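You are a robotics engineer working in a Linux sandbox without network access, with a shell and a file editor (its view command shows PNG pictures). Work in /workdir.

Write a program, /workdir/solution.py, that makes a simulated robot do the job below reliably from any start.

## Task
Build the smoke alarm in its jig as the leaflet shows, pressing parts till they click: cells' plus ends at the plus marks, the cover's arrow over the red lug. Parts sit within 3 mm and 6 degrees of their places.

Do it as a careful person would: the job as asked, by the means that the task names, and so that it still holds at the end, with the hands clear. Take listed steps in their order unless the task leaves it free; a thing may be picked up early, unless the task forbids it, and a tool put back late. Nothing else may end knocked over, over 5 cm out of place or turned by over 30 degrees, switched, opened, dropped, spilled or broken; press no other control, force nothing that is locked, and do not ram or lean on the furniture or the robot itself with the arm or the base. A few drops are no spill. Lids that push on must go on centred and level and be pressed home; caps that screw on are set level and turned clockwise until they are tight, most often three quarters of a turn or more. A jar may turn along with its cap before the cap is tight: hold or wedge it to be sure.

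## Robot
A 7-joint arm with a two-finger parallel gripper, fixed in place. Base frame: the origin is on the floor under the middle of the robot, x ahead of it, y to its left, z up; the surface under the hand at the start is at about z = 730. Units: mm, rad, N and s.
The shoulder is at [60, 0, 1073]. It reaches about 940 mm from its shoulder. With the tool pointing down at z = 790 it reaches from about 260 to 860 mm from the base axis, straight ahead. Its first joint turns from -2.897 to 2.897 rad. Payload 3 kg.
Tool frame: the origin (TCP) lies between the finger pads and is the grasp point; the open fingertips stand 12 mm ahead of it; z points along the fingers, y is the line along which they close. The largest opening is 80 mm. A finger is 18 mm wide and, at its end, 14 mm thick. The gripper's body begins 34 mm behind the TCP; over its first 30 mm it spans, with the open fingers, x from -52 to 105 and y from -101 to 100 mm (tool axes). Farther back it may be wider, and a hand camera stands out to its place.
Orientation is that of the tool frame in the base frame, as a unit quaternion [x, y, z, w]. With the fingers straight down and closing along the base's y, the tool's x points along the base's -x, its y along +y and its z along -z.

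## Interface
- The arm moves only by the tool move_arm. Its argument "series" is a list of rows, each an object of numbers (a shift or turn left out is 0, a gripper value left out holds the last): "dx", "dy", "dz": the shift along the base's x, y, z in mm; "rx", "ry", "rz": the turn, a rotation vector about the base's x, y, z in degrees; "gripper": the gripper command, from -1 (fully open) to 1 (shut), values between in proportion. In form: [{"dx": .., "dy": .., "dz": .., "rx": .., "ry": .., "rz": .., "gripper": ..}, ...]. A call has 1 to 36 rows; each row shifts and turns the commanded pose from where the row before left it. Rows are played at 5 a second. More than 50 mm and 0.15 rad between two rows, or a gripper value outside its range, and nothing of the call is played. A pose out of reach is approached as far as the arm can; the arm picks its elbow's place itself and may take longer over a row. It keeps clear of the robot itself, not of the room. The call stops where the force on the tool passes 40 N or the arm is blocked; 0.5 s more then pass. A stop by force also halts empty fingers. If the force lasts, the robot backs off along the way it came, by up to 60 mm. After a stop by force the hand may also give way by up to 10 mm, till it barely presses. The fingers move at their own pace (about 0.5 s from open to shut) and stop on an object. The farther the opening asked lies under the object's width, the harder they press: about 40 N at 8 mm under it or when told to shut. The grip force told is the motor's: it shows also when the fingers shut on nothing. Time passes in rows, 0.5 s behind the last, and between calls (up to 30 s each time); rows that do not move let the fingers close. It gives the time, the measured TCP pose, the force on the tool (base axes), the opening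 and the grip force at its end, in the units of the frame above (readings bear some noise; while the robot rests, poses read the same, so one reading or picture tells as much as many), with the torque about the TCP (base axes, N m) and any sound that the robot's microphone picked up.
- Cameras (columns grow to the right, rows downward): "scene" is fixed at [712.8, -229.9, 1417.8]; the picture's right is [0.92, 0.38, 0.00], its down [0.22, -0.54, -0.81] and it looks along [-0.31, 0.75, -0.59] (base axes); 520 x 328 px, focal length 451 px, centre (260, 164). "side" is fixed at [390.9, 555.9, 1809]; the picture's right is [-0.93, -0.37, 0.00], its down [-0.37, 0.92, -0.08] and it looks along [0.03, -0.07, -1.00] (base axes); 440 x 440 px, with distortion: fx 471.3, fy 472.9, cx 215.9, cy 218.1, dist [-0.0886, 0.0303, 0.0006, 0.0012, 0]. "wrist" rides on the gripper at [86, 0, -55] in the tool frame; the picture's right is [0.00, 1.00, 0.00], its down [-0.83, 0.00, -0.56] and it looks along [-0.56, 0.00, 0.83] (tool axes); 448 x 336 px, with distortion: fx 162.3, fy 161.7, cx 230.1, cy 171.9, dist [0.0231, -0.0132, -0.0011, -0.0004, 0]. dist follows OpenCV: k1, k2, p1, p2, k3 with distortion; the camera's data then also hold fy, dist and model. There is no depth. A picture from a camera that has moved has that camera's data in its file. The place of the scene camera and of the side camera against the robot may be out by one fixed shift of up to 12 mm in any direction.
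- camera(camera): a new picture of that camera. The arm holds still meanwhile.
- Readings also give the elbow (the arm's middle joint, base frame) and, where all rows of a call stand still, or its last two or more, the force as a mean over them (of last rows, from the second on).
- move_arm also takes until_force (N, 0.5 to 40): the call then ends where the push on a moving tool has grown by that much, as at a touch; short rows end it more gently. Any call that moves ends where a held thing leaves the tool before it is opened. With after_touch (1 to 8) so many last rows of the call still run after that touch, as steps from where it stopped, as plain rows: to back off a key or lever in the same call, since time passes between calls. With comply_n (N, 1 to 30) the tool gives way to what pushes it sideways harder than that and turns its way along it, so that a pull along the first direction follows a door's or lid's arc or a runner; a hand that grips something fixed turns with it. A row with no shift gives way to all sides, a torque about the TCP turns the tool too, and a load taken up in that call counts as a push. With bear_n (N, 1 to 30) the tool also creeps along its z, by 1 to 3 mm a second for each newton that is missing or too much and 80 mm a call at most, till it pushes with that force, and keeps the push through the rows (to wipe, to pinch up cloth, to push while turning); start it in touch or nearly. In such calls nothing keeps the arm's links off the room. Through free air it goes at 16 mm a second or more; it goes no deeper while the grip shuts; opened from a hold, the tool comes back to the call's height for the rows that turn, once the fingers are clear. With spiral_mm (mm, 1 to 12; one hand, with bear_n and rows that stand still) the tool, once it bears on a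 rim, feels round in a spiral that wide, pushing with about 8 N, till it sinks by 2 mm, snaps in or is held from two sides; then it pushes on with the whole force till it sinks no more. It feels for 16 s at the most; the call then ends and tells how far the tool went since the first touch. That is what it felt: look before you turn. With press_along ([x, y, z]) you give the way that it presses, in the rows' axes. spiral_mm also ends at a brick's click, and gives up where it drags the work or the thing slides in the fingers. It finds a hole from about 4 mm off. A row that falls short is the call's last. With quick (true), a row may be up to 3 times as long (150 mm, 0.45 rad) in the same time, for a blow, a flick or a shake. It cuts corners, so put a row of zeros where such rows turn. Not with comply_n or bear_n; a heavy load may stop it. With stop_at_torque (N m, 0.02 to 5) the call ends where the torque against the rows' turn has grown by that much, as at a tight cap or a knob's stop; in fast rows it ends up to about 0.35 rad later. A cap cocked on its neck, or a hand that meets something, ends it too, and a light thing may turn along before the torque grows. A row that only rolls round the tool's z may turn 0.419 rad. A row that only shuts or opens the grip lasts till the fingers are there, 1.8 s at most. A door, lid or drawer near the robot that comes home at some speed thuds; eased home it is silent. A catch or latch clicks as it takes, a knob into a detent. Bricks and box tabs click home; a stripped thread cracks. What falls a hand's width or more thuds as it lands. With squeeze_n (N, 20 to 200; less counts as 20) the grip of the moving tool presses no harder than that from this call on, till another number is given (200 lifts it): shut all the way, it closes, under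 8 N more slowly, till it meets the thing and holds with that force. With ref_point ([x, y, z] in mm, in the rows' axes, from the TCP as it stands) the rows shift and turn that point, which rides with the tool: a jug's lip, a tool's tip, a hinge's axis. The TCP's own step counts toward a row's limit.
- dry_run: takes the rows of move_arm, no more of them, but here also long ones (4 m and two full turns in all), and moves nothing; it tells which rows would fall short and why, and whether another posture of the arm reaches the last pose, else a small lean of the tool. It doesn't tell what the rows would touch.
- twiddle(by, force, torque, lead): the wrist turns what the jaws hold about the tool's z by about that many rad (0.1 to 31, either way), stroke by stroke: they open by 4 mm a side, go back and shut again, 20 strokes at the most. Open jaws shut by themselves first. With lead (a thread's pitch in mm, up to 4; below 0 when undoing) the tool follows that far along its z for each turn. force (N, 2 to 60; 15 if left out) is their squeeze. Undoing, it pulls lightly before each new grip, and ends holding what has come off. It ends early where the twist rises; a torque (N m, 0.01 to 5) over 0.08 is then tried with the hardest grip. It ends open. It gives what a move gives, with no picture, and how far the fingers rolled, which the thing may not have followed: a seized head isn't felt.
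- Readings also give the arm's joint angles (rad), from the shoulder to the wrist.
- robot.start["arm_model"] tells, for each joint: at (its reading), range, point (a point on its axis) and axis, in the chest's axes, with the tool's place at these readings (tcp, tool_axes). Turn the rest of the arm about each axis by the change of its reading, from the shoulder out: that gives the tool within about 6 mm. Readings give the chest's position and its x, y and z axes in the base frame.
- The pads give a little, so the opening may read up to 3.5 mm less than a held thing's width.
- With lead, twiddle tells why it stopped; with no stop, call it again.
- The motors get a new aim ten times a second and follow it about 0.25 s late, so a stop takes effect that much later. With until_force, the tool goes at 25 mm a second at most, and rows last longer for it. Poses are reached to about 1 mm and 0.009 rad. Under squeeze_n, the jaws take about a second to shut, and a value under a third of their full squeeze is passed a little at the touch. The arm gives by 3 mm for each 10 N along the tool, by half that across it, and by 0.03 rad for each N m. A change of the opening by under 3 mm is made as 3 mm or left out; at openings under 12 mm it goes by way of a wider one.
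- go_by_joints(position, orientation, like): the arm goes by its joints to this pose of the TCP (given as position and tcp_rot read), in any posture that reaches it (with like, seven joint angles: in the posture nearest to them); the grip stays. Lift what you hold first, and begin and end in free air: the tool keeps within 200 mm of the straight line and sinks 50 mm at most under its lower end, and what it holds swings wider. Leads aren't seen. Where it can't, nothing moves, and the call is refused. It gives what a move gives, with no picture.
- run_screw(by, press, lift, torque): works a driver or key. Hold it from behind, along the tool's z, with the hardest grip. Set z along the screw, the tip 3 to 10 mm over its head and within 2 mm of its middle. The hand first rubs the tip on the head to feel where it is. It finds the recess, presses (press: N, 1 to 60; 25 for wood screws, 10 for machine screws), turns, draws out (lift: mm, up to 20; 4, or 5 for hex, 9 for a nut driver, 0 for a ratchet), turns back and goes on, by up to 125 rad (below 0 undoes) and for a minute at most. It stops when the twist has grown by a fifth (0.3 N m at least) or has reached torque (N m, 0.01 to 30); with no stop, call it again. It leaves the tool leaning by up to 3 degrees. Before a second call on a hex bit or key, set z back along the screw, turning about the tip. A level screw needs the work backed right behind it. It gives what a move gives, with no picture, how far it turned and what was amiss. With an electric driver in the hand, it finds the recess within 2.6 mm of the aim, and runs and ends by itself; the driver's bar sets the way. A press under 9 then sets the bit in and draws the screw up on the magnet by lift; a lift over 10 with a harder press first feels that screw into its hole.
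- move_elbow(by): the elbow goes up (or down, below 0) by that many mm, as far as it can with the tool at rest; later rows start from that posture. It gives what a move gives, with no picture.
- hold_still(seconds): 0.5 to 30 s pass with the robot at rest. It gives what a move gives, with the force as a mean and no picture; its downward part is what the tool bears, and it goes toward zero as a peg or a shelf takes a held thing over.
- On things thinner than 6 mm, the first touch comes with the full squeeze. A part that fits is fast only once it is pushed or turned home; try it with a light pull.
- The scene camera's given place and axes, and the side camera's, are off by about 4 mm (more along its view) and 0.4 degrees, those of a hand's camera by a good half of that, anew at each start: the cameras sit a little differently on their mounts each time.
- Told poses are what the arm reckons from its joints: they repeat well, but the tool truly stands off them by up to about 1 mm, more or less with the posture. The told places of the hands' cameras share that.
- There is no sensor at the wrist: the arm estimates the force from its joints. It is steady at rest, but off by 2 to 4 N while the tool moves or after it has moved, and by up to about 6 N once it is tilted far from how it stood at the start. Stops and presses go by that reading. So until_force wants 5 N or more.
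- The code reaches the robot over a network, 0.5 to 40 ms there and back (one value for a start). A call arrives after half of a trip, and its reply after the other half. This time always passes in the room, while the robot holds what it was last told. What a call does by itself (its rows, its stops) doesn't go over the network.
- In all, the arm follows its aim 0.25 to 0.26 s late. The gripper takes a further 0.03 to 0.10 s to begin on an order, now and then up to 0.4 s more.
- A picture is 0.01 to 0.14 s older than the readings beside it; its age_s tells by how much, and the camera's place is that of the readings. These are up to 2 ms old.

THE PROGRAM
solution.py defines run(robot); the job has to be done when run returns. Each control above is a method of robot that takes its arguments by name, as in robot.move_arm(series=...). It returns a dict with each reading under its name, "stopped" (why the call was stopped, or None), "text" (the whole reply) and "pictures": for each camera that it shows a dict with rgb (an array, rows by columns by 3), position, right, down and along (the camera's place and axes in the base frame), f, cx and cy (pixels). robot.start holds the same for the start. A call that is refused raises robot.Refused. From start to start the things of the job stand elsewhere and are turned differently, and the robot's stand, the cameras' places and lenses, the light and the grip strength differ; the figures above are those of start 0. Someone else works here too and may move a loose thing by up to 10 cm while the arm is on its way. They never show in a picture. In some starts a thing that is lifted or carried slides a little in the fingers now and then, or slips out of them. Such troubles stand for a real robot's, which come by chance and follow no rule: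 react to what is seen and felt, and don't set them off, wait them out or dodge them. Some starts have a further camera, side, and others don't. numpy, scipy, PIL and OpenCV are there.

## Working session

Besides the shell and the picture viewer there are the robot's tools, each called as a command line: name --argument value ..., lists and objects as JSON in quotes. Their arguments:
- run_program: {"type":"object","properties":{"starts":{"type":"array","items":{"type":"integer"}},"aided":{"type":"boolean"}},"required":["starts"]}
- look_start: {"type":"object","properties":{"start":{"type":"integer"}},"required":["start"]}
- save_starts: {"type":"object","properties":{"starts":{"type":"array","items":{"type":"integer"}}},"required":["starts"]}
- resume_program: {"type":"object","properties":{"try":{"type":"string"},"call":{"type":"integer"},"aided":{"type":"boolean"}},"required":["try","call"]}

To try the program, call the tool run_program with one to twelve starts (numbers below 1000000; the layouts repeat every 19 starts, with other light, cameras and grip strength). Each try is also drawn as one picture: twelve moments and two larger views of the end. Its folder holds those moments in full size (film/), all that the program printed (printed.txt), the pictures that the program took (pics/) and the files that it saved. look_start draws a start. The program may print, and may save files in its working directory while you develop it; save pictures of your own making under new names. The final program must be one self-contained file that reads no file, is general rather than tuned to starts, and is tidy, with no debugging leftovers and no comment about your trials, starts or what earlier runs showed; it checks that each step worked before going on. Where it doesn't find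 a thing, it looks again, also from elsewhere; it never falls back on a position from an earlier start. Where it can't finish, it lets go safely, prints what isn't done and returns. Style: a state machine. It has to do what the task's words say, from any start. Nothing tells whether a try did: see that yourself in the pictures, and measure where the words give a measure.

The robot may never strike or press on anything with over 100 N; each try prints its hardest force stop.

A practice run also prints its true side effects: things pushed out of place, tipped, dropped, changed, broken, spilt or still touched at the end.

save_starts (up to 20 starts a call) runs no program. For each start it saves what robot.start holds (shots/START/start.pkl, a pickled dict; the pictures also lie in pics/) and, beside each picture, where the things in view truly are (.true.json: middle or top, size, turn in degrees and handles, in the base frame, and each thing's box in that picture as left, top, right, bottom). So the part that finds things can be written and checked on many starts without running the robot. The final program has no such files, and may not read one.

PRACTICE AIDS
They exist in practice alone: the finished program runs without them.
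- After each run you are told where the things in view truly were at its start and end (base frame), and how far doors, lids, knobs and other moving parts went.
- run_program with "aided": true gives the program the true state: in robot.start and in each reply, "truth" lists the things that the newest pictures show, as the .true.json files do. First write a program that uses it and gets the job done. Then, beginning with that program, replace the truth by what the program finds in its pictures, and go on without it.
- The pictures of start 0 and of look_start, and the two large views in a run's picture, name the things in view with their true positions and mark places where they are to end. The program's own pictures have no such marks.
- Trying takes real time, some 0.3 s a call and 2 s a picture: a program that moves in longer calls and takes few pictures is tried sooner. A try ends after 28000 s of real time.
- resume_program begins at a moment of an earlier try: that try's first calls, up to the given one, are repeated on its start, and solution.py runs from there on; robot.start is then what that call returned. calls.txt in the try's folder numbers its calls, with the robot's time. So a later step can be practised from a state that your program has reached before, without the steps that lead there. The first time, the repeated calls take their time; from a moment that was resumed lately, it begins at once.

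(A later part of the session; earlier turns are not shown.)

```bash
cd /workdir && cat src/c_view.py src/d_kin.py src/e_arm.py
```

```text
# ---------------------------------------------------------------- pictures

CAMERA_MOUNT = np.array([[0.0, -0.8271, -0.5621, 85.6], [1.0, 0.0, 0.0, 0.0],
                         [0.0, -0.5621, 0.8271, -53.9], [0.0, 0.0, 0.0, 1.0]])


def hand_solids(width):
    """What the hand hides from its own camera, in the tool's frame."""
    solids = [block((24, 110), (-120, -32.5), "white")]
    for side in (-1, 1):
        solids.append(block((10.3, 8.5), (-9.5, 13.3), "black", (0, side * (width / 2 + 7.2))))
        solids.append(block((11.5, 8), (-17, -9.5), "white", (0, side * (width / 2 + 13))))
        solids.append(block((12.5, 9.5), (-34, -17), "white", (0, side * (width / 2 + 19))))
    return solids


def table_colour(rgb, tint):
    """The commonest bright colour whose tint lies near the given one."""
    pixels = cv2.blur(rgb.astype(np.float32), (5, 5))[::4, ::4].reshape(-1, 3)
    pixels = pixels[(pixels.min(1) > 40) & (pixels.max(1) < 245)]
    tints = np.log(pixels[:, [0, 2]] / pixels[:, 1:2])
    centre, near = np.log(tint), pixels
    for radius in (0.07, 0.05, 0.035, 0.035):
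        close = np.linalg.norm(tints - centre, axis=1) < radius
        if close.sum() > 30:
            centre, near = np.median(tints[close], axis=0), pixels[close]
    return np.percentile(near[:, 1], 60) * np.array([math.exp(centre[0]), 1.0, math.exp(centre[1])])


class View:
    """A wrist picture with its lens and pose; colours are multiples of the table's."""

    def __init__(self, picture, width, mount):
        self.focal = np.array([picture["f"], picture.get("fy", picture["f"])], float)
        self.centre = np.array([picture["cx"], picture["cy"]], float)
        self.dist = np.array(picture.get("dist", np.zeros(5)), float)
        told = np.eye(4)
        told[:3, :3] = Rotation.from_matrix(np.array([picture[k] for k in ("right", "down", "along")]).T).as_matrix()
        told[:3, 3] = picture["position"]
        self.tool = told @ inverse(CAMERA_MOUNT)
        self.mount = mount
        self.hand = hand_solids(width)
        rgb = np.asarray(picture["rgb"])
        body = rgb[-25:, 100:-100].reshape(-1, 3).mean(0)
        colour = table_colour(rgb[:235], np.array([1.045 * body[0], 0.895 * body[2]]) / body[1])
        self.image = (rgb / colour).astype(np.float32)
        self.burnt = (rgb.max(2) >= 253).astype(np.float32)

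    @property
    def pose(self):
        return self.tool @ self.mount

    @property
    def eye(self):
        return self.pose[:3, 3]

    def project(self, points):
        local = apply(inverse(self.pose), points)
        depth = np.maximum(local[..., 2], 1e-3)
        x, y = np.clip(local[..., 0] / depth, -1.7, 1.7), np.clip(local[..., 1] / depth, -1.4, 1.4)
        k1, k2, p1, p2, k3 = self.dist
        r = x * x + y * y
        gain = 1 + r * (k1 + r * (k2 + r * k3))
        bent = np.stack([x * gain + 2 * p1 * x * y + p2 * (r + 2 * x * x),
                         y * gain + p1 * (r + 2 * y * y) + 2 * p2 * x * y], -1)
        return bent * self.focal + self.centre

    def rays(self, pixels):
        lens = np.array([[self.focal[0], 0, self.centre[0]], [0, self.focal[1], self.centre[1]], [0, 0, 1]])
        flat = cv2.undistortPoints(np.asarray(pixels, float).reshape(-1, 1, 2), lens, self.dist).reshape(-1, 2)
        rays = np.c_[flat, np.ones(len(flat))] @ self.pose[:3, :3].T
        return rays / np.linalg.norm(rays, axis=1, keepdims=True)

    def inside(self, pixels, margin=3):
        size = np.array(self.image.shape[1::-1])
        return ((pixels > margin) & (pixels < size - 1 - margin)).all(-1)

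    def sample(self, pixels, image=None):
        """Colours at a two-dimensional array of pixel places."""
        pixels = pixels.astype(np.float32)
        return cv2.remap(self.image if image is None else image, pixels[..., 0], pixels[..., 1],
                         cv2.INTER_CUBIC, borderMode=cv2.BORDER_REPLICATE)

    def cast(self, solids, pose, rays):
        back = inverse(pose)
        return cast(solids, apply(back, self.eye), rays @ back[:3, :3].T)


# ---------------------------------------------------------------- fitting models to pictures

def contrast_filter(inner, outer):
    """Weights over R, G, B that rise by 1 from the outer colour to the inner and are little moved by shadows."""
    step = np.array(COLOURS[inner]) - COLOURS[outer]
    light = step.mean()
    weights = step - light + 0.6 * math.copysign(max(abs(light) - 0.35, 0.0), light)
    if norm(weights) < 0.1:
        return None
    return weights / (weights @ step)


@dataclass
class Trace:
    """The edges of a model that one picture should show."""
    view: View
    marks: np.ndarray
    points: np.ndarray
    normals: np.ndarray
    filters: np.ndarray
    found: np.ndarray = None
    strength: np.ndarray = None


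def visible_edges(view, solids, pose, ground="table", others=(), pitch=1.5):
    """Edge marks that are in view and part two different colours, with their normals in the picture."""
    marks = edge_marks(solids, apply(inverse(pose), view.eye), pitch)
    points, along = mark_places(solids, marks)
    world = apply(pose, points)
    pixels = view.project(world)
    tangent = view.project(apply(pose, points + 0.2 * along)) - pixels
    normals = tangent[:, ::-1] * (1, -1) / (np.linalg.norm(tangent, axis=1, keepdims=True) + 1e-9)
    offsets = np.array([-1.6, -0.15, 0.15, 1.6])
    rays = view.rays(pixels[:, None] + offsets[:, None] * normals[:, None])
    reach, met = view.cast(solids, pose, rays)
    names = list(COLOURS)
    colour = np.array([names.index(s.colour) for s in solids] + [names.index(ground)])[met]
    own = reach.copy()
    for other, place in others:
        distance, met = view.cast(other, place, rays)
        nearer = distance < reach
        reach[nearer] = distance[nearer]
        colour[nearer] = np.array([names.index(s.colour) for s in other])[met[nearer]]
    hand = np.isfinite(view.cast(view.hand, view.tool, rays)[0]).reshape(-1, 4).any(1)
    colour, reach, own = colour.reshape(-1, 4), reach.reshape(-1, 4), own.reshape(-1, 4)
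    distance = np.linalg.norm(world - view.eye, axis=1)
    keep = view.inside(pixels) & ~hand & (reach[:, 1:3].min(1) > distance - np.where(marks[:, 7] > 0, 3.0, 0.8))
    keep &= own[:, 1:3].min(1) < distance + 6
    keep &= (colour[:, 0] == colour[:, 1]) & (colour[:, 2] == colour[:, 3]) & (colour[:, 1] != colour[:, 2])
    filters = np.zeros((len(marks), 3))
    for a, b in set(zip(colour[keep, 1], colour[keep, 2])):
        weights = contrast_filter(names[b], names[a])
        if weights is not None:
            filters[(colour[:, 1] == a) & (colour[:, 2] == b)] = weights
    keep &= filters.any(1)
    return Trace(view, marks[keep], points[keep], normals[keep], filters[keep])


def search_edges(trace, pose, span):
    """Looks across each expected edge, up to span pixels either way, for the colour step that belongs there."""
    pixels = trace.view.project(apply(pose, trace.points))
    across = np.arange(-span - 2.0, span + 2.01, 0.5)
    line = pixels[:, None] + across[:, None] * trace.normals[:, None]
    side = trace.normals[:, None, ::-1] * (1, -1)
    colours = sum(trace.view.sample(line + k * side) for k in (-1, 0, 1)) / 3
    profile = np.einsum("nkc,nc->nk", colours, trace.filters)
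    slope = ndimage.gaussian_filter1d(profile, 1.5, axis=1, order=1, mode="nearest")
    middle = slope[:, 1:-1]
    peaks = (middle >= slope[:, :-2]) & (middle > slope[:, 2:]) & (np.abs(across[1:-1]) <= span)
    best = 1 + np.argmax(np.where(peaks, middle * np.exp(-0.5 * (across[1:-1] / span) ** 2), -1), axis=1)
    rows = np.arange(len(best))
    before, top, after = slope[rows, best - 1], slope[rows, best], slope[rows, best + 1]
    offset = across[best] + 0.25 * (before - after) / np.minimum(before - 2 * top + after, -1e-9)
    trace.found = pixels + np.clip(offset, -span, span)[:, None] * trace.normals
    trace.strength = np.where(peaks[rows, best - 1], np.clip(top * 7, 0, 1), 0.0)


def misfit(trace, pose):
    return ((trace.view.project(apply(pose, trace.points)) - trace.found) * trace.normals).sum(1)


def robust_weights(trace, errors, scale):
    return trace.strength / (1 + (errors / scale) ** 2) ** 2


def agreement(traces, pose):
    """The share of the expected edges that are seen where the pose puts them."""
    seen = [np.minimum(t.strength * 3, 1) * np.exp(-0.5 * (misfit(t, pose) / 0.8) ** 2) for t in traces]
    return float(np.concatenate(seen).mean()) if seen else 0.0


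STEPS = np.array([0.05, 0.05, 0.05, 0.001, 0.001, 0.001])
ON_TABLE = (5.0, 5.0, 0.0, 0.0, 0.0, 20.0)


def fit(views, solids, pose, leeway=ON_TABLE, spans=(4, 2.5, 1.5), ground="table", others=(), axes=None):
    """Moves a model until its edges lie on those in the pictures. The leeway is how far the pose
    may be off along and about the given axes (mm, degrees). Returns the pose and its agreement."""
    sigma = np.array(leeway, float) * np.r_[np.ones(3), np.full(3, math.pi / 180)]
    free = np.flatnonzero(sigma)
    basis = np.kron(np.eye(2), np.eye(3) if axes is None else axes)
    middle = np.array([0, 0, sum(solids[0].z) / 2])
    pitch = max(1.0, solids[0].half[0] / 20)
    total, traces = np.zeros(len(free)), []
    for span in spans:
        traces = [t for t in (visible_edges(v, solids, pose, ground, others, pitch) for v in views) if len(t.points) > 5]
        if not traces:
            return pose, 0.0
        for trace in traces:
            search_edges(trace, pose, span)
        for scale in (span, span / 1.5, span / 2, span / 2):
            about = apply(pose, middle)
            normal = np.diag(1 / sigma[free] ** 2)
            pull = normal @ total
            for trace in traces:
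                errors = misfit(trace, pose)
                slopes = np.array([(misfit(trace, nudged(pose, basis[:, k] * STEPS[k], about)) - errors) / STEPS[k]
                                   for k in free])
                weights = robust_weights(trace, errors, scale) * min(2.0, 80 / len(errors))
                normal = normal + (slopes * weights) @ slopes.T
                pull = pull + (slopes * weights) @ errors
            step = -np.linalg.solve(normal, pull)
            total = total + step
            pose = nudged(pose, basis[:, free] @ step, about)
    return pose, agreement(traces, pose)


def calibrate(views, jig):
    """Fits the camera's mount and the jig's place on the table together; the jig's height is known by touch."""
    mount = views[0].mount

    def changed(step):
        return (nudged(mount, step[:6], mount[:3, 3]),
                nudged(jig, np.r_[step[6:8], 0, 0, 0, step[8]], jig[:3, 3]))

    def errors_at(step):
        new_mount, new_jig = changed(step)
        for view in views:
            view.mount = new_mount
        return np.concatenate([misfit(t, new_jig) for t in traces])

    sizes = np.r_[STEPS, STEPS[[0, 1, 5]]]
    for span in (10, 8, 5, 3, 2, 1.5):
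        traces = [t for t in (visible_edges(v, JIG, jig, pitch=3) for v in views) if len(t.points) > 20]
        for trace in traces:
            search_edges(trace, jig, span)
        strength = np.concatenate([t.strength for t in traces])
        for scale in (span, span / 1.5, span / 2):
            errors = errors_at(np.zeros(9))
            slopes = np.array([(errors_at(step) - errors) / size for step, size in zip(np.diag(sizes), sizes)])
            weights = strength / (1 + (errors / scale) ** 2) ** 2
            normal = (slopes * weights) @ slopes.T + np.diag(1e-3 / sizes ** 2)
            mount, jig = changed(-np.linalg.solve(normal, (slopes * weights) @ errors))
        errors_at(np.zeros(9))
    return mount, jig, agreement(traces, jig)


# ---------------------------------------------------------------- the arm's geometry

NEAR_BASE = 400.0


def tool_pose(x, y, z, yaw, lean=0.0):
    """The tool pointing down, its camera looking towards yaw; a positive lean tips its body that way too."""
    return frame(x, y, z, yaw, 180.0 + lean)


def bearing(point):
    """Direction of a point as seen from the shoulder."""
    return heading((point[0] - 60.0, point[1]))


def wrist_turn(pose):
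    """The tool's yaw against the arm's bearing, counted within the range of the last joint."""
    return wrap(heading(pose[:3, 1]) - 90 - bearing(pose[:3, 3]) - 45) + 45


class Kinematics:
    """Forward and inverse kinematics from the arm model that the robot tells."""

    def __init__(self, start):
        model = start["arm_model"]
        chest = np.array(start["chest position"], float)
        self.zero = np.array(model["at"], float)
        self.limits = np.array(model["range"], float)
        self.points = np.array(model["point"], float) + chest
        self.axes = np.array(model["axis"], float)
        self.tool = frame(*(chest + model["tcp"]))
        self.tool[:3, :3] = Rotation.from_matrix(np.array(model["tool_axes"]).T).as_matrix()

    def forward(self, joints):
        """The tool's pose, a point on each joint's axis, and the axes."""
        chain, points, axes = np.eye(4), [], []
        for angle, point, axis in zip(joints - self.zero, self.points, self.axes):
            points.append(apply(chain, point))
            axes.append(chain[:3, :3] @ axis)
            chain = chain @ nudged(np.eye(4), np.r_[0, 0, 0, axis * angle], point)
        return chain @ self.tool, np.array(points), np.array(axes)

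    def solve(self, pose, margin=0.06):
        """Joint angles with the elbow upright, or None where the pose is out of reach."""
        azimuth = math.radians(bearing(pose[:3, 3]))
        joints = np.array([azimuth, 0.5, 0.0, 2.2, 0.0, 0.5, -math.radians(wrist_turn(pose))])
        for _ in range(25):
            tool, points, axes = self.forward(joints)
            error = np.r_[(pose[:3, 3] - tool[:3, 3]) / 300, turn_between(tool, pose)]
            if norm(error) < 2e-3:
                inside = (joints > self.limits[:, 0] + margin) & (joints < self.limits[:, 1] - margin)
                return joints if inside.all() else None
            jacobian = np.vstack([np.cross(axes, tool[:3, 3] - points).T / 300, axes.T])
            jacobian[:, 2] = 0
            step = jacobian.T @ np.linalg.solve(jacobian @ jacobian.T + 1e-3 * np.eye(6), error)
            joints = joints + step * min(1.0, 0.5 / np.abs(step).max())
        return None

    def reaches(self, pose):
        """Close to its base, the arm brings an upright tool in further by swinging the elbow out."""
        radius = norm(pose[:2, 3])
        if pose[2, 2] < -0.9 and 320 < radius < NEAR_BASE:
            pose = shifted(pose, *(pose[:2, 3] * (NEAR_BASE / radius - 1)))
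        return self.solve(pose) is not None

# ---------------------------------------------------------------- moving the arm

FINGERTIP = 12.2
STIFFNESS = 2.9
ROW_KEYS = ("dx", "dy", "dz", "rx", "ry", "rz")


def stance(pose):
    """The tool's place, its yaw counted within the wrist's range, and what is left of its attitude."""
    yaw = bearing(pose[:3, 3]) + wrist_turn(pose)
    rest = tool_pose(0, 0, 0, yaw)[:3, :3].T @ pose[:3, :3]
    return np.r_[pose[:3, 3], yaw, np.degrees(Rotation.from_matrix(rest).as_rotvec())]


def from_stance(values):
    pose = tool_pose(*values[:4])
    pose[:3, :3] = pose[:3, :3] @ cv2.Rodrigues(np.radians(values[4:]))[0]
    return pose


def between(start, end, step=35.0, turn=7.5):
    """Poses from just after the start up to the end. They bend round the robot's base,
    and the wrist turns the way that its joint allows."""
    a, b = stance(start), stance(end)
    count = max(1, math.ceil(norm(b[:3] - a[:3]) / step), math.ceil(norm(b[3:] - a[3:]) / turn))
    nearest = min(NEAR_BASE, norm(a[:2]), norm(b[:2]))
    poses = []
    for k in range(count):
        values = a + (b - a) * (k + 1) / count
        values[:2] *= max(1.0, nearest / norm(values[:2]))
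        poses.append(from_stance(values))
    return poses


def through(poses, step=35.0, turn=7.5):
    """The way from the first pose through all the others."""
    return [pose for a, b in zip(poses, poses[1:]) if not np.allclose(a, b, atol=1e-3) for pose in between(a, b, step, turn)]


class Arm:
    """Keeps track of the commanded pose and turns poses into rows."""

    def __init__(self, robot):
        self.robot = robot
        self.kinematics = Kinematics(robot.start)
        self.clicks = 0
        self.take(robot.start)
        self.aim = self.pose

    def take(self, reading):
        self.reading = reading
        self.pose = frame(*reading["position"])
        self.pose[:3, :3] = Rotation.from_quat(reading["tcp_rot"]).as_matrix()
        self.force = np.array(reading.get("mean force", reading["ft_force"]), float)
        self.width = float(reading["width"])
        self.joints = np.array(reading["joint angles"], float)
        self.stopped = reading["stopped"] or next((key for key in reading if key.startswith("out of reach")), None)
        self.clicks += any(word in str(reading.get("heard")) for word in ("snap", "click"))

    def rows(self, poses):
        return [dict(zip(ROW_KEYS, map(float, np.r_[b[:3, 3] - a[:3, 3], np.degrees(turn_between(a, b))])))
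                for a, b in zip([self.aim] + poses, poses)]

    def can_follow(self, *poses):
        path = through([self.aim, *poses], 80.0, 30.0)
        return not path or "would fall short" not in self.robot.dry_run(series=self.rows(path[:36]))

    def play(self, poses, opening=None, rest=0, **options):
        """Goes through the poses, one a row; returns whether all rows were played."""
        rows = self.rows(poses + (poses[-1:] or [self.aim]) * max(rest, not poses))
        if opening is not None:
            rows[0]["gripper"] = float(np.clip(1 - opening / 40, -1, 1))
        for first in range(0, len(rows), 36):
            self.take(self.robot.move_arm(series=rows[first:first + 36], **options))
            if self.stopped:
                self.aim = self.pose
                return False
        self.aim = poses[-1] if poses else self.aim
        return True

    def move(self, *poses, step=35.0, **options):
        return self.play(through([self.aim, *poses], step), **options)

    def rise(self, height, **options):
        return self.move(shifted(self.aim, z=height), **options)

    def grip(self, opening, **options):
        self.play([], opening, **options)
        self.play([])

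    def settle(self, pose, tolerance=0.25, tries=5):
        """Goes to a pose and works off what friction leaves of the way."""
        self.move(pose, rest=1)
        for _ in range(tries):
            error = np.r_[pose[:3, 3] - self.pose[:3, 3], turn_between(self.pose, pose)]
            if self.stopped or norm(error[:2]) < tolerance and norm(error[3:]) < 0.012:
                break
            self.move(nudged(self.aim, 0.6 * error, self.aim[:3, 3]), rest=1)
        return not self.stopped

    def feel_down(self, depth, force=6.0, step=3.0):
        """Lowers the tool until it touches something; returns whether it did."""
        return not self.move(shifted(self.aim, z=-depth), step=step, until_force=force)

    def repose(self, pose):
        """Goes to a pose in free air by the joints, ending with the elbow upright."""
        joints = self.kinematics.solve(pose)
        self.take(self.robot.go_by_joints(position=pose[:3, 3].tolist(), like=joints.tolist(),
                                          orientation=Rotation.from_matrix(pose[:3, :3]).as_quat().tolist()))
        self.aim = self.pose if self.stopped else pose
```

```bash
cd /workdir && cat src/f_room.py src/g_grips.py src/i_bench.py
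```

```text
# ---------------------------------------------------------------- room for the hand

MARGINS = (1, 2, 4, 7, 11)


def box_points(x, y, z, pitch):
    """A grid of points over the faces of a box."""
    axes = [np.linspace(low, high, max(2, math.ceil(abs(high - low) / pitch) + 1)) for low, high in (x, y, z)]
    grid = np.stack(np.meshgrid(*axes, indexing="ij"), -1)
    on_face = np.ones(grid.shape[:3], bool)
    on_face[1:-1, 1:-1, 1:-1] = False
    return grid[on_face]


HAND_BODY = np.vstack([box_points((-22, 22), (-101, 101), (-50, -34), 7),
                       box_points((-31, 31), (-101, 101), (-100, -50), 9),
                       box_points((-54, -30), (-35, 35), (-85, -48), 7),
                       box_points((30, 76), (-14, 14), (-83, -62), 7),
                       box_points((76, 98), (-14, 14), (-83, -52), 7),
                       box_points((98, 108), (-14, 14), (-83, -62), 7),
                       box_points((-55, 55), (-55, 55), (-280, -100), 22)])


@lru_cache(maxsize=None)
def finger_points(width, opening):
    """The space that the fingers sweep between an opening and a part's width."""
    near, far = width / 2, opening / 2
    one = np.vstack([box_points((-9, 9), (near, far + 14.5), (-8, FINGERTIP), 2),
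                     box_points((-10, 10), (near, far + 20), (-17, -8), 4),
                     box_points((-11, 11), (near, far + 27), (-34, -17), 5)])
    return np.vstack([one, one * (1, -1, 1)])


def corner_points(solids):
    """Points on the outlines of a model's solids."""
    return mark_places(solids, edge_marks([replace(s, traced=True) for s in solids], np.zeros(3), 4))[0]


def widened(heights, margin):
    return cv2.dilate(heights, cv2.getStructuringElement(cv2.MORPH_ELLIPSE, (2 * margin + 1,) * 2))


class Thing:
    """A model at a pose."""

    def __init__(self, kind, pose, score=1.0):
        self.kind, self.pose, self.score = kind, pose, score
        self.solids = MODELS[kind]

    @cached_property
    def outline(self):
        return apply(self.pose, corner_points(self.solids))

    @property
    def centre(self):
        return (self.outline.min(0) + self.outline.max(0)) / 2

    @cached_property
    def patch(self):
        """Its corner in the base frame, and its heights on a millimetre grid, widened by each margin."""
        low = np.floor(self.outline.min(0)[:2]).astype(int) - MARGINS[-1] - 1
        high = np.ceil(self.outline.max(0)[:2]).astype(int) + MARGINS[-1] + 2
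        x, y = np.mgrid[low[0]:high[0], low[1]:high[1]]
        eye = self.centre + (0, 0, 1e5)
        rays = np.c_[x.ravel(), y.ravel(), np.full(x.size, self.centre[2])] - eye
        back = inverse(self.pose)
        reach = cast(self.solids, apply(back, eye), rays @ back[:3, :3].T)[0]
        heights = np.where(np.isfinite(reach), eye[2] + reach * rays[:, 2], 0).reshape(x.shape).astype(np.float32)
        return low, np.array([widened(heights, margin) for margin in MARGINS])


class Relief:
    """The heights of all that stands on the table, against which poses of the hand are checked."""

    def __init__(self, patches, table):
        self.table = table
        self.low = np.min([low for low, _ in patches], axis=0) - 1
        size = np.max([low + maps.shape[1:] for low, maps in patches], axis=0) + 1 - self.low
        self.maps = np.zeros((len(MARGINS), *size), np.float32)
        for low, maps in patches:
            x, y = low - self.low
            window = self.maps[:, x:x + maps.shape[1], y:y + maps.shape[2]]
            np.maximum(window, maps, out=window)

    def gap(self, points, level):
        """The least height of the points over the things, these widened by one of the margins."""
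        cells = np.clip(np.rint(points[:, :2]).astype(int) - self.low, 0, np.array(self.maps.shape[1:]) - 1)
        return float((points[:, 2] - self.maps[level, cells[:, 0], cells[:, 1]]).min())

    def room(self, tool, width, opening):
        """The widest margin that the hand keeps at a pose, or 0 where it would touch something."""
        body, fingers = apply(tool, HAND_BODY), apply(tool, finger_points(width, opening))
        if body[:, 2].min() < self.table + 2.5 or fingers[:, 2].min() < self.table + 0.3:
            return 0
        kept = 0
        for level, margin in enumerate(MARGINS):
            if self.gap(fingers, level) < 0.5 or self.gap(body, max(level, 2)) < 3:
                break
            kept = margin
        return kept

    def passes(self, body, hanging):
        """Whether the hand's body and what hangs below it are well clear, as for travelling."""
        return (min(body[:, 2].min(), hanging[:, 2].min()) > self.table + 10
                and self.gap(body, -1) > 8 and self.gap(hanging, -2) > 6)

# ---------------------------------------------------------------- ways to hold the parts

@dataclass
class Grip:
    """The tool's pose in a part's frame, the part's width there, and the opening to come and go with."""
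    tool: np.ndarray
    width: float
    opening: float


def from_above(width, tips, yaws=range(0, 360, 15), at=(0.0, 0.0), slack=9.0):
    return [Grip(tool_pose(*at, tips + FINGERTIP, yaw), width, width + slack) for yaw in yaws]


CELL_FLAT = frame(pitch=90)

GRIPS = {
    "shell": [grip for a in (32, 148, 212, 328) for grip in from_above(3.0, 7.0, (a - 90, a + 90), polar(68.1, a))],
    "board": from_above(12.6, 8.0, at=(46.1, 19.1)),
    "chamber": from_above(39.3, 2.0),
    "emitter": from_above(11.6, 8.0, (0, 180)),
    "receiver": from_above(11.6, 8.0, (0, 180)),
    "pipe": from_above(11.3, 8.0),
    "radio": from_above(12.6, 7.5, (90, 270)),
    "horn": from_above(24.5, 7.0),
    "screen": from_above(44.6, 13.0),
    "lid": from_above(44.6, 5.0),
    "cell": [replace(grip, tool=inverse(CELL_FLAT) @ grip.tool)
             for x in (0, -7, 7) for grip in from_above(13.7, -2.5, (0, 180), (x, 0), 7.0)],
    "cover": from_above(53.2, 29.0, [yaw for yaw in range(0, 360, 15) if abs(wrap(2 * (yaw - 62))) > 70]),
    "cap": from_above(15.0, 17.5),
    "button": from_above(16.2, 6.8),
}

ROUND = ("pipe", "horn", "screen", "lid", "cap", "button")
TWO_WAY = ("emitter", "receiver", "radio")
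BOX_SIDE_LEAN, CAMERA_SIDE_LEAN = 50.0, -33.0


def level_cell(pose):
    """The same cell, spun about its axis so that its x points down."""
    axis = pose[:3, 2]
    return frame(*pose[:3, 3], heading(axis), math.degrees(math.acos(np.clip(axis[2], -1, 1))))


def right_way_up(thing):
    return abs(thing.pose[2, 2]) < 0.6 if thing.kind == "cell" else thing.pose[2, 2] > 0.85


def extent(thing, yaw):
    """The least and the greatest coordinates of a thing in level axes turned by yaw."""
    points = apply(frame(yaw=-yaw), thing.outline)
    return points.min(0), points.max(0)


def side_headings(thing):
    """Directions along which a thing that is not upright can be turned a quarter: its top, if that lies level."""
    if abs(thing.pose[2, 2]) < 0.7:
        return [heading(thing.pose[:3, 2])]
    return [heading(thing.pose[:3, 0]) + turn for turn in range(0, 360, 90 if thing.kind in TWO_WAY else 30)]


def turning_grips(thing, table):
    """Leaning grips on a lying thing, each with the opposite lean that brings its top up."""
    for top in side_headings(thing):
        low, high = extent(thing, top)
        middle = (low + high) / 2
        for lean, other in ((BOX_SIDE_LEAN, CAMERA_SIDE_LEAN), (CAMERA_SIDE_LEAN, BOX_SIDE_LEAN)):
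            place = apply(frame(yaw=top), (max(low[0] + 16.2, middle[0]), middle[1], max(table + 15.8, middle[2] + 1)))
            tool = tool_pose(*place, top if lean > 0 else top + 180, lean)
            yield Grip(inverse(thing.pose) @ tool, high[1] - low[1], high[1] - low[1] + 9), other


def shifting_grips(thing, table):
    """Upright grips by which a thing can be moved as it lies."""
    if right_way_up(thing):
        yield from GRIPS[thing.kind]
    if right_way_up(thing) and thing.kind != "cell":
        return
    for turn in (0, 180, 90, 270):
        yaw = side_headings(thing)[0] + turn
        low, high = extent(thing, yaw)
        width, middle = high[1] - low[1], (low + high) / 2
        for along in (0, -6, 6) if width < 68 else ():
            place = apply(frame(yaw=yaw), (middle[0] + along, middle[1], max(table + 1, middle[2] - 5) + FINGERTIP))
            yield Grip(inverse(thing.pose) @ tool_pose(*place, yaw), width, width + 8)


def resting(kind, pose, table):
    """The thing as it comes to lie on the table: on the face that is nearest to being down."""
    up = pose[2, :3]
    if kind not in TWO_WAY and abs(up[2]) < 0.7:
        flat = np.array([up[0], up[1], 0.0]) / norm(up[:2])
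    else:
        flat = np.where(np.abs(up) == np.abs(up).max(), np.sign(up), 0.0)
    thing = Thing(kind, pose)
    thing = Thing(kind, nudged(pose, np.r_[0, 0, 0, np.cross(pose[:3, :3] @ flat, (0, 0, 1))], thing.centre))
    return Thing(kind, shifted(thing.pose, z=table - thing.outline[:, 2].min()))

# ---------------------------------------------------------------- the workplace

class Setback(Exception):
    """Something did not go as planned; the step can be tried again."""


class Bench:
    """Knows what lies where, and moves the hand among it."""

    def __init__(self, robot):
        self.robot = robot
        self.arm = Arm(robot)
        self.mount = CAMERA_MOUNT
        self.things = {}
        self.clutter = []
        self.bare = np.zeros((0, 2))

    @property
    def jig(self):
        return self.things["jig"].pose

    @property
    def table(self):
        return self.jig[2, 3]

    def relief(self, without=None):
        return Relief([thing.patch for name, thing in self.things.items() if name != without] + self.clutter, self.table)

    def neighbours(self, point, without=None, radius=130):
        return [(thing.solids, thing.pose) for name, thing in self.things.items()
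                if name not in (without, "leaflet") and norm(thing.centre - point) < radius]

    def picture(self):
        return View(self.robot.camera(camera="wrist")["pictures"]["wrist"], self.arm.width, self.mount)

    def reaches(self, tool):
        return self.arm.kinematics.reaches(tool) and self.arm.kinematics.reaches(shifted(tool, z=35))

    def route(self, goal, opening, load):
        """Waypoints up, across and down to the goal: as low as the things on the way allow,
        and round the leaflet if need be."""
        start, relief = self.arm.aim, self.relief()
        hanging = np.vstack([finger_points(0, round(max(opening or 0, self.arm.width)))[::3], load])
        lowest = max(start[2, 3], goal[2, 3])
        for height in lowest + np.arange(0, 200, 10):
            ends = [shifted(pose, z=height - pose[2, 3]) for pose in (start, goal)]
            upright = [tool_pose(*stance(pose)[:4]) for pose in ends]
            for retreat in (0, 50, 110):
                aside = [shifted(pose, *(-retreat * self.jig[:3, 1])) for pose in upright]
                if retreat and min(norm(pose[:2, 3]) for pose in aside) < NEAR_BASE - 20:
                    aside = [a if norm(a[:2, 3]) > NEAR_BASE - 20 else b for a, b in zip(aside, upright)]
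                way = [ends[0], upright[0], *aside, upright[1], ends[1]]
                if all(relief.passes(apply(pose, HAND_BODY), apply(pose, hanging)) for pose in through(way, 12, 6)):
                    return way + [goal]
        raise Setback("no free way for the hand")

    def travel(self, goal, opening=None, load=np.zeros((0, 3))):
        way = self.route(goal, opening, load)
        if opening is not None and abs(opening - self.arm.width) > 2 and way[0][2, 3] > self.arm.aim[2, 3] + 1:
            self.go(way[0])
        self.go(*way, opening=opening, rest=1)

    def go(self, *poses, **options):
        if not self.arm.move(*poses, **options):
            raise Setback(f"the arm stopped: {self.arm.stopped}")

    def untwist(self):
        """Brings the elbow upright again, high over the front of the jig."""
        perch = apply(self.jig, (0, -40, 160))
        perch[:2] *= max(1.0, 480 / norm(perch[:2]))
        pose = tool_pose(*perch, bearing(perch) + 45)
        self.travel(pose)
        self.arm.repose(pose)

    def viewpoint(self, point, yaw, height, relief):
        """A pose with the camera nearly over a point, as low as there is room for; None if there is none."""
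        for beyond in (45, 10, 80):
            for extra in (0, 15, 35):
                tool = tool_pose(*(point[:2] + polar(beyond, yaw)), self.table + height + extra, yaw)
                if (norm(tool[:2, 3]) > NEAR_BASE - 15 and relief.passes(apply(tool, HAND_BODY), apply(tool, finger_points(0, 40)))
                        and self.arm.kinematics.reaches(tool)):
                    return tool
        return None

    def look_at(self, point, height, count=2):
        """Close pictures of a point from directions well apart."""
        relief, views, taken = self.relief(), [], []
        now = wrist_turn(self.arm.aim)
        for turn in sorted(range(-90, 181, 15), key=lambda turn: abs(turn - now)):
            if len(views) < count and all(abs(turn - other) >= 75 for other in taken):
                tool = self.viewpoint(point, bearing(point) + turn, height, relief)
                if tool is not None:
                    self.travel(tool, 40)
                    views.append(self.picture())
                    taken.append(turn)
        return views

    def spots(self, near, radius, relief):
        """Bare places on the table with that much room around them, the nearest first."""
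        ring = np.array([(*polar(r, a), self.table + 1) for r in np.arange(radius, 0, -15) for a in range(0, 360, 15)])
        order = np.argsort(np.linalg.norm(self.bare - near[:2], axis=1))
        return (spot for spot in self.bare[order]
                if NEAR_BASE < norm(spot) < 760 and relief.gap(ring + (*spot, 0), -1) > 0)
```

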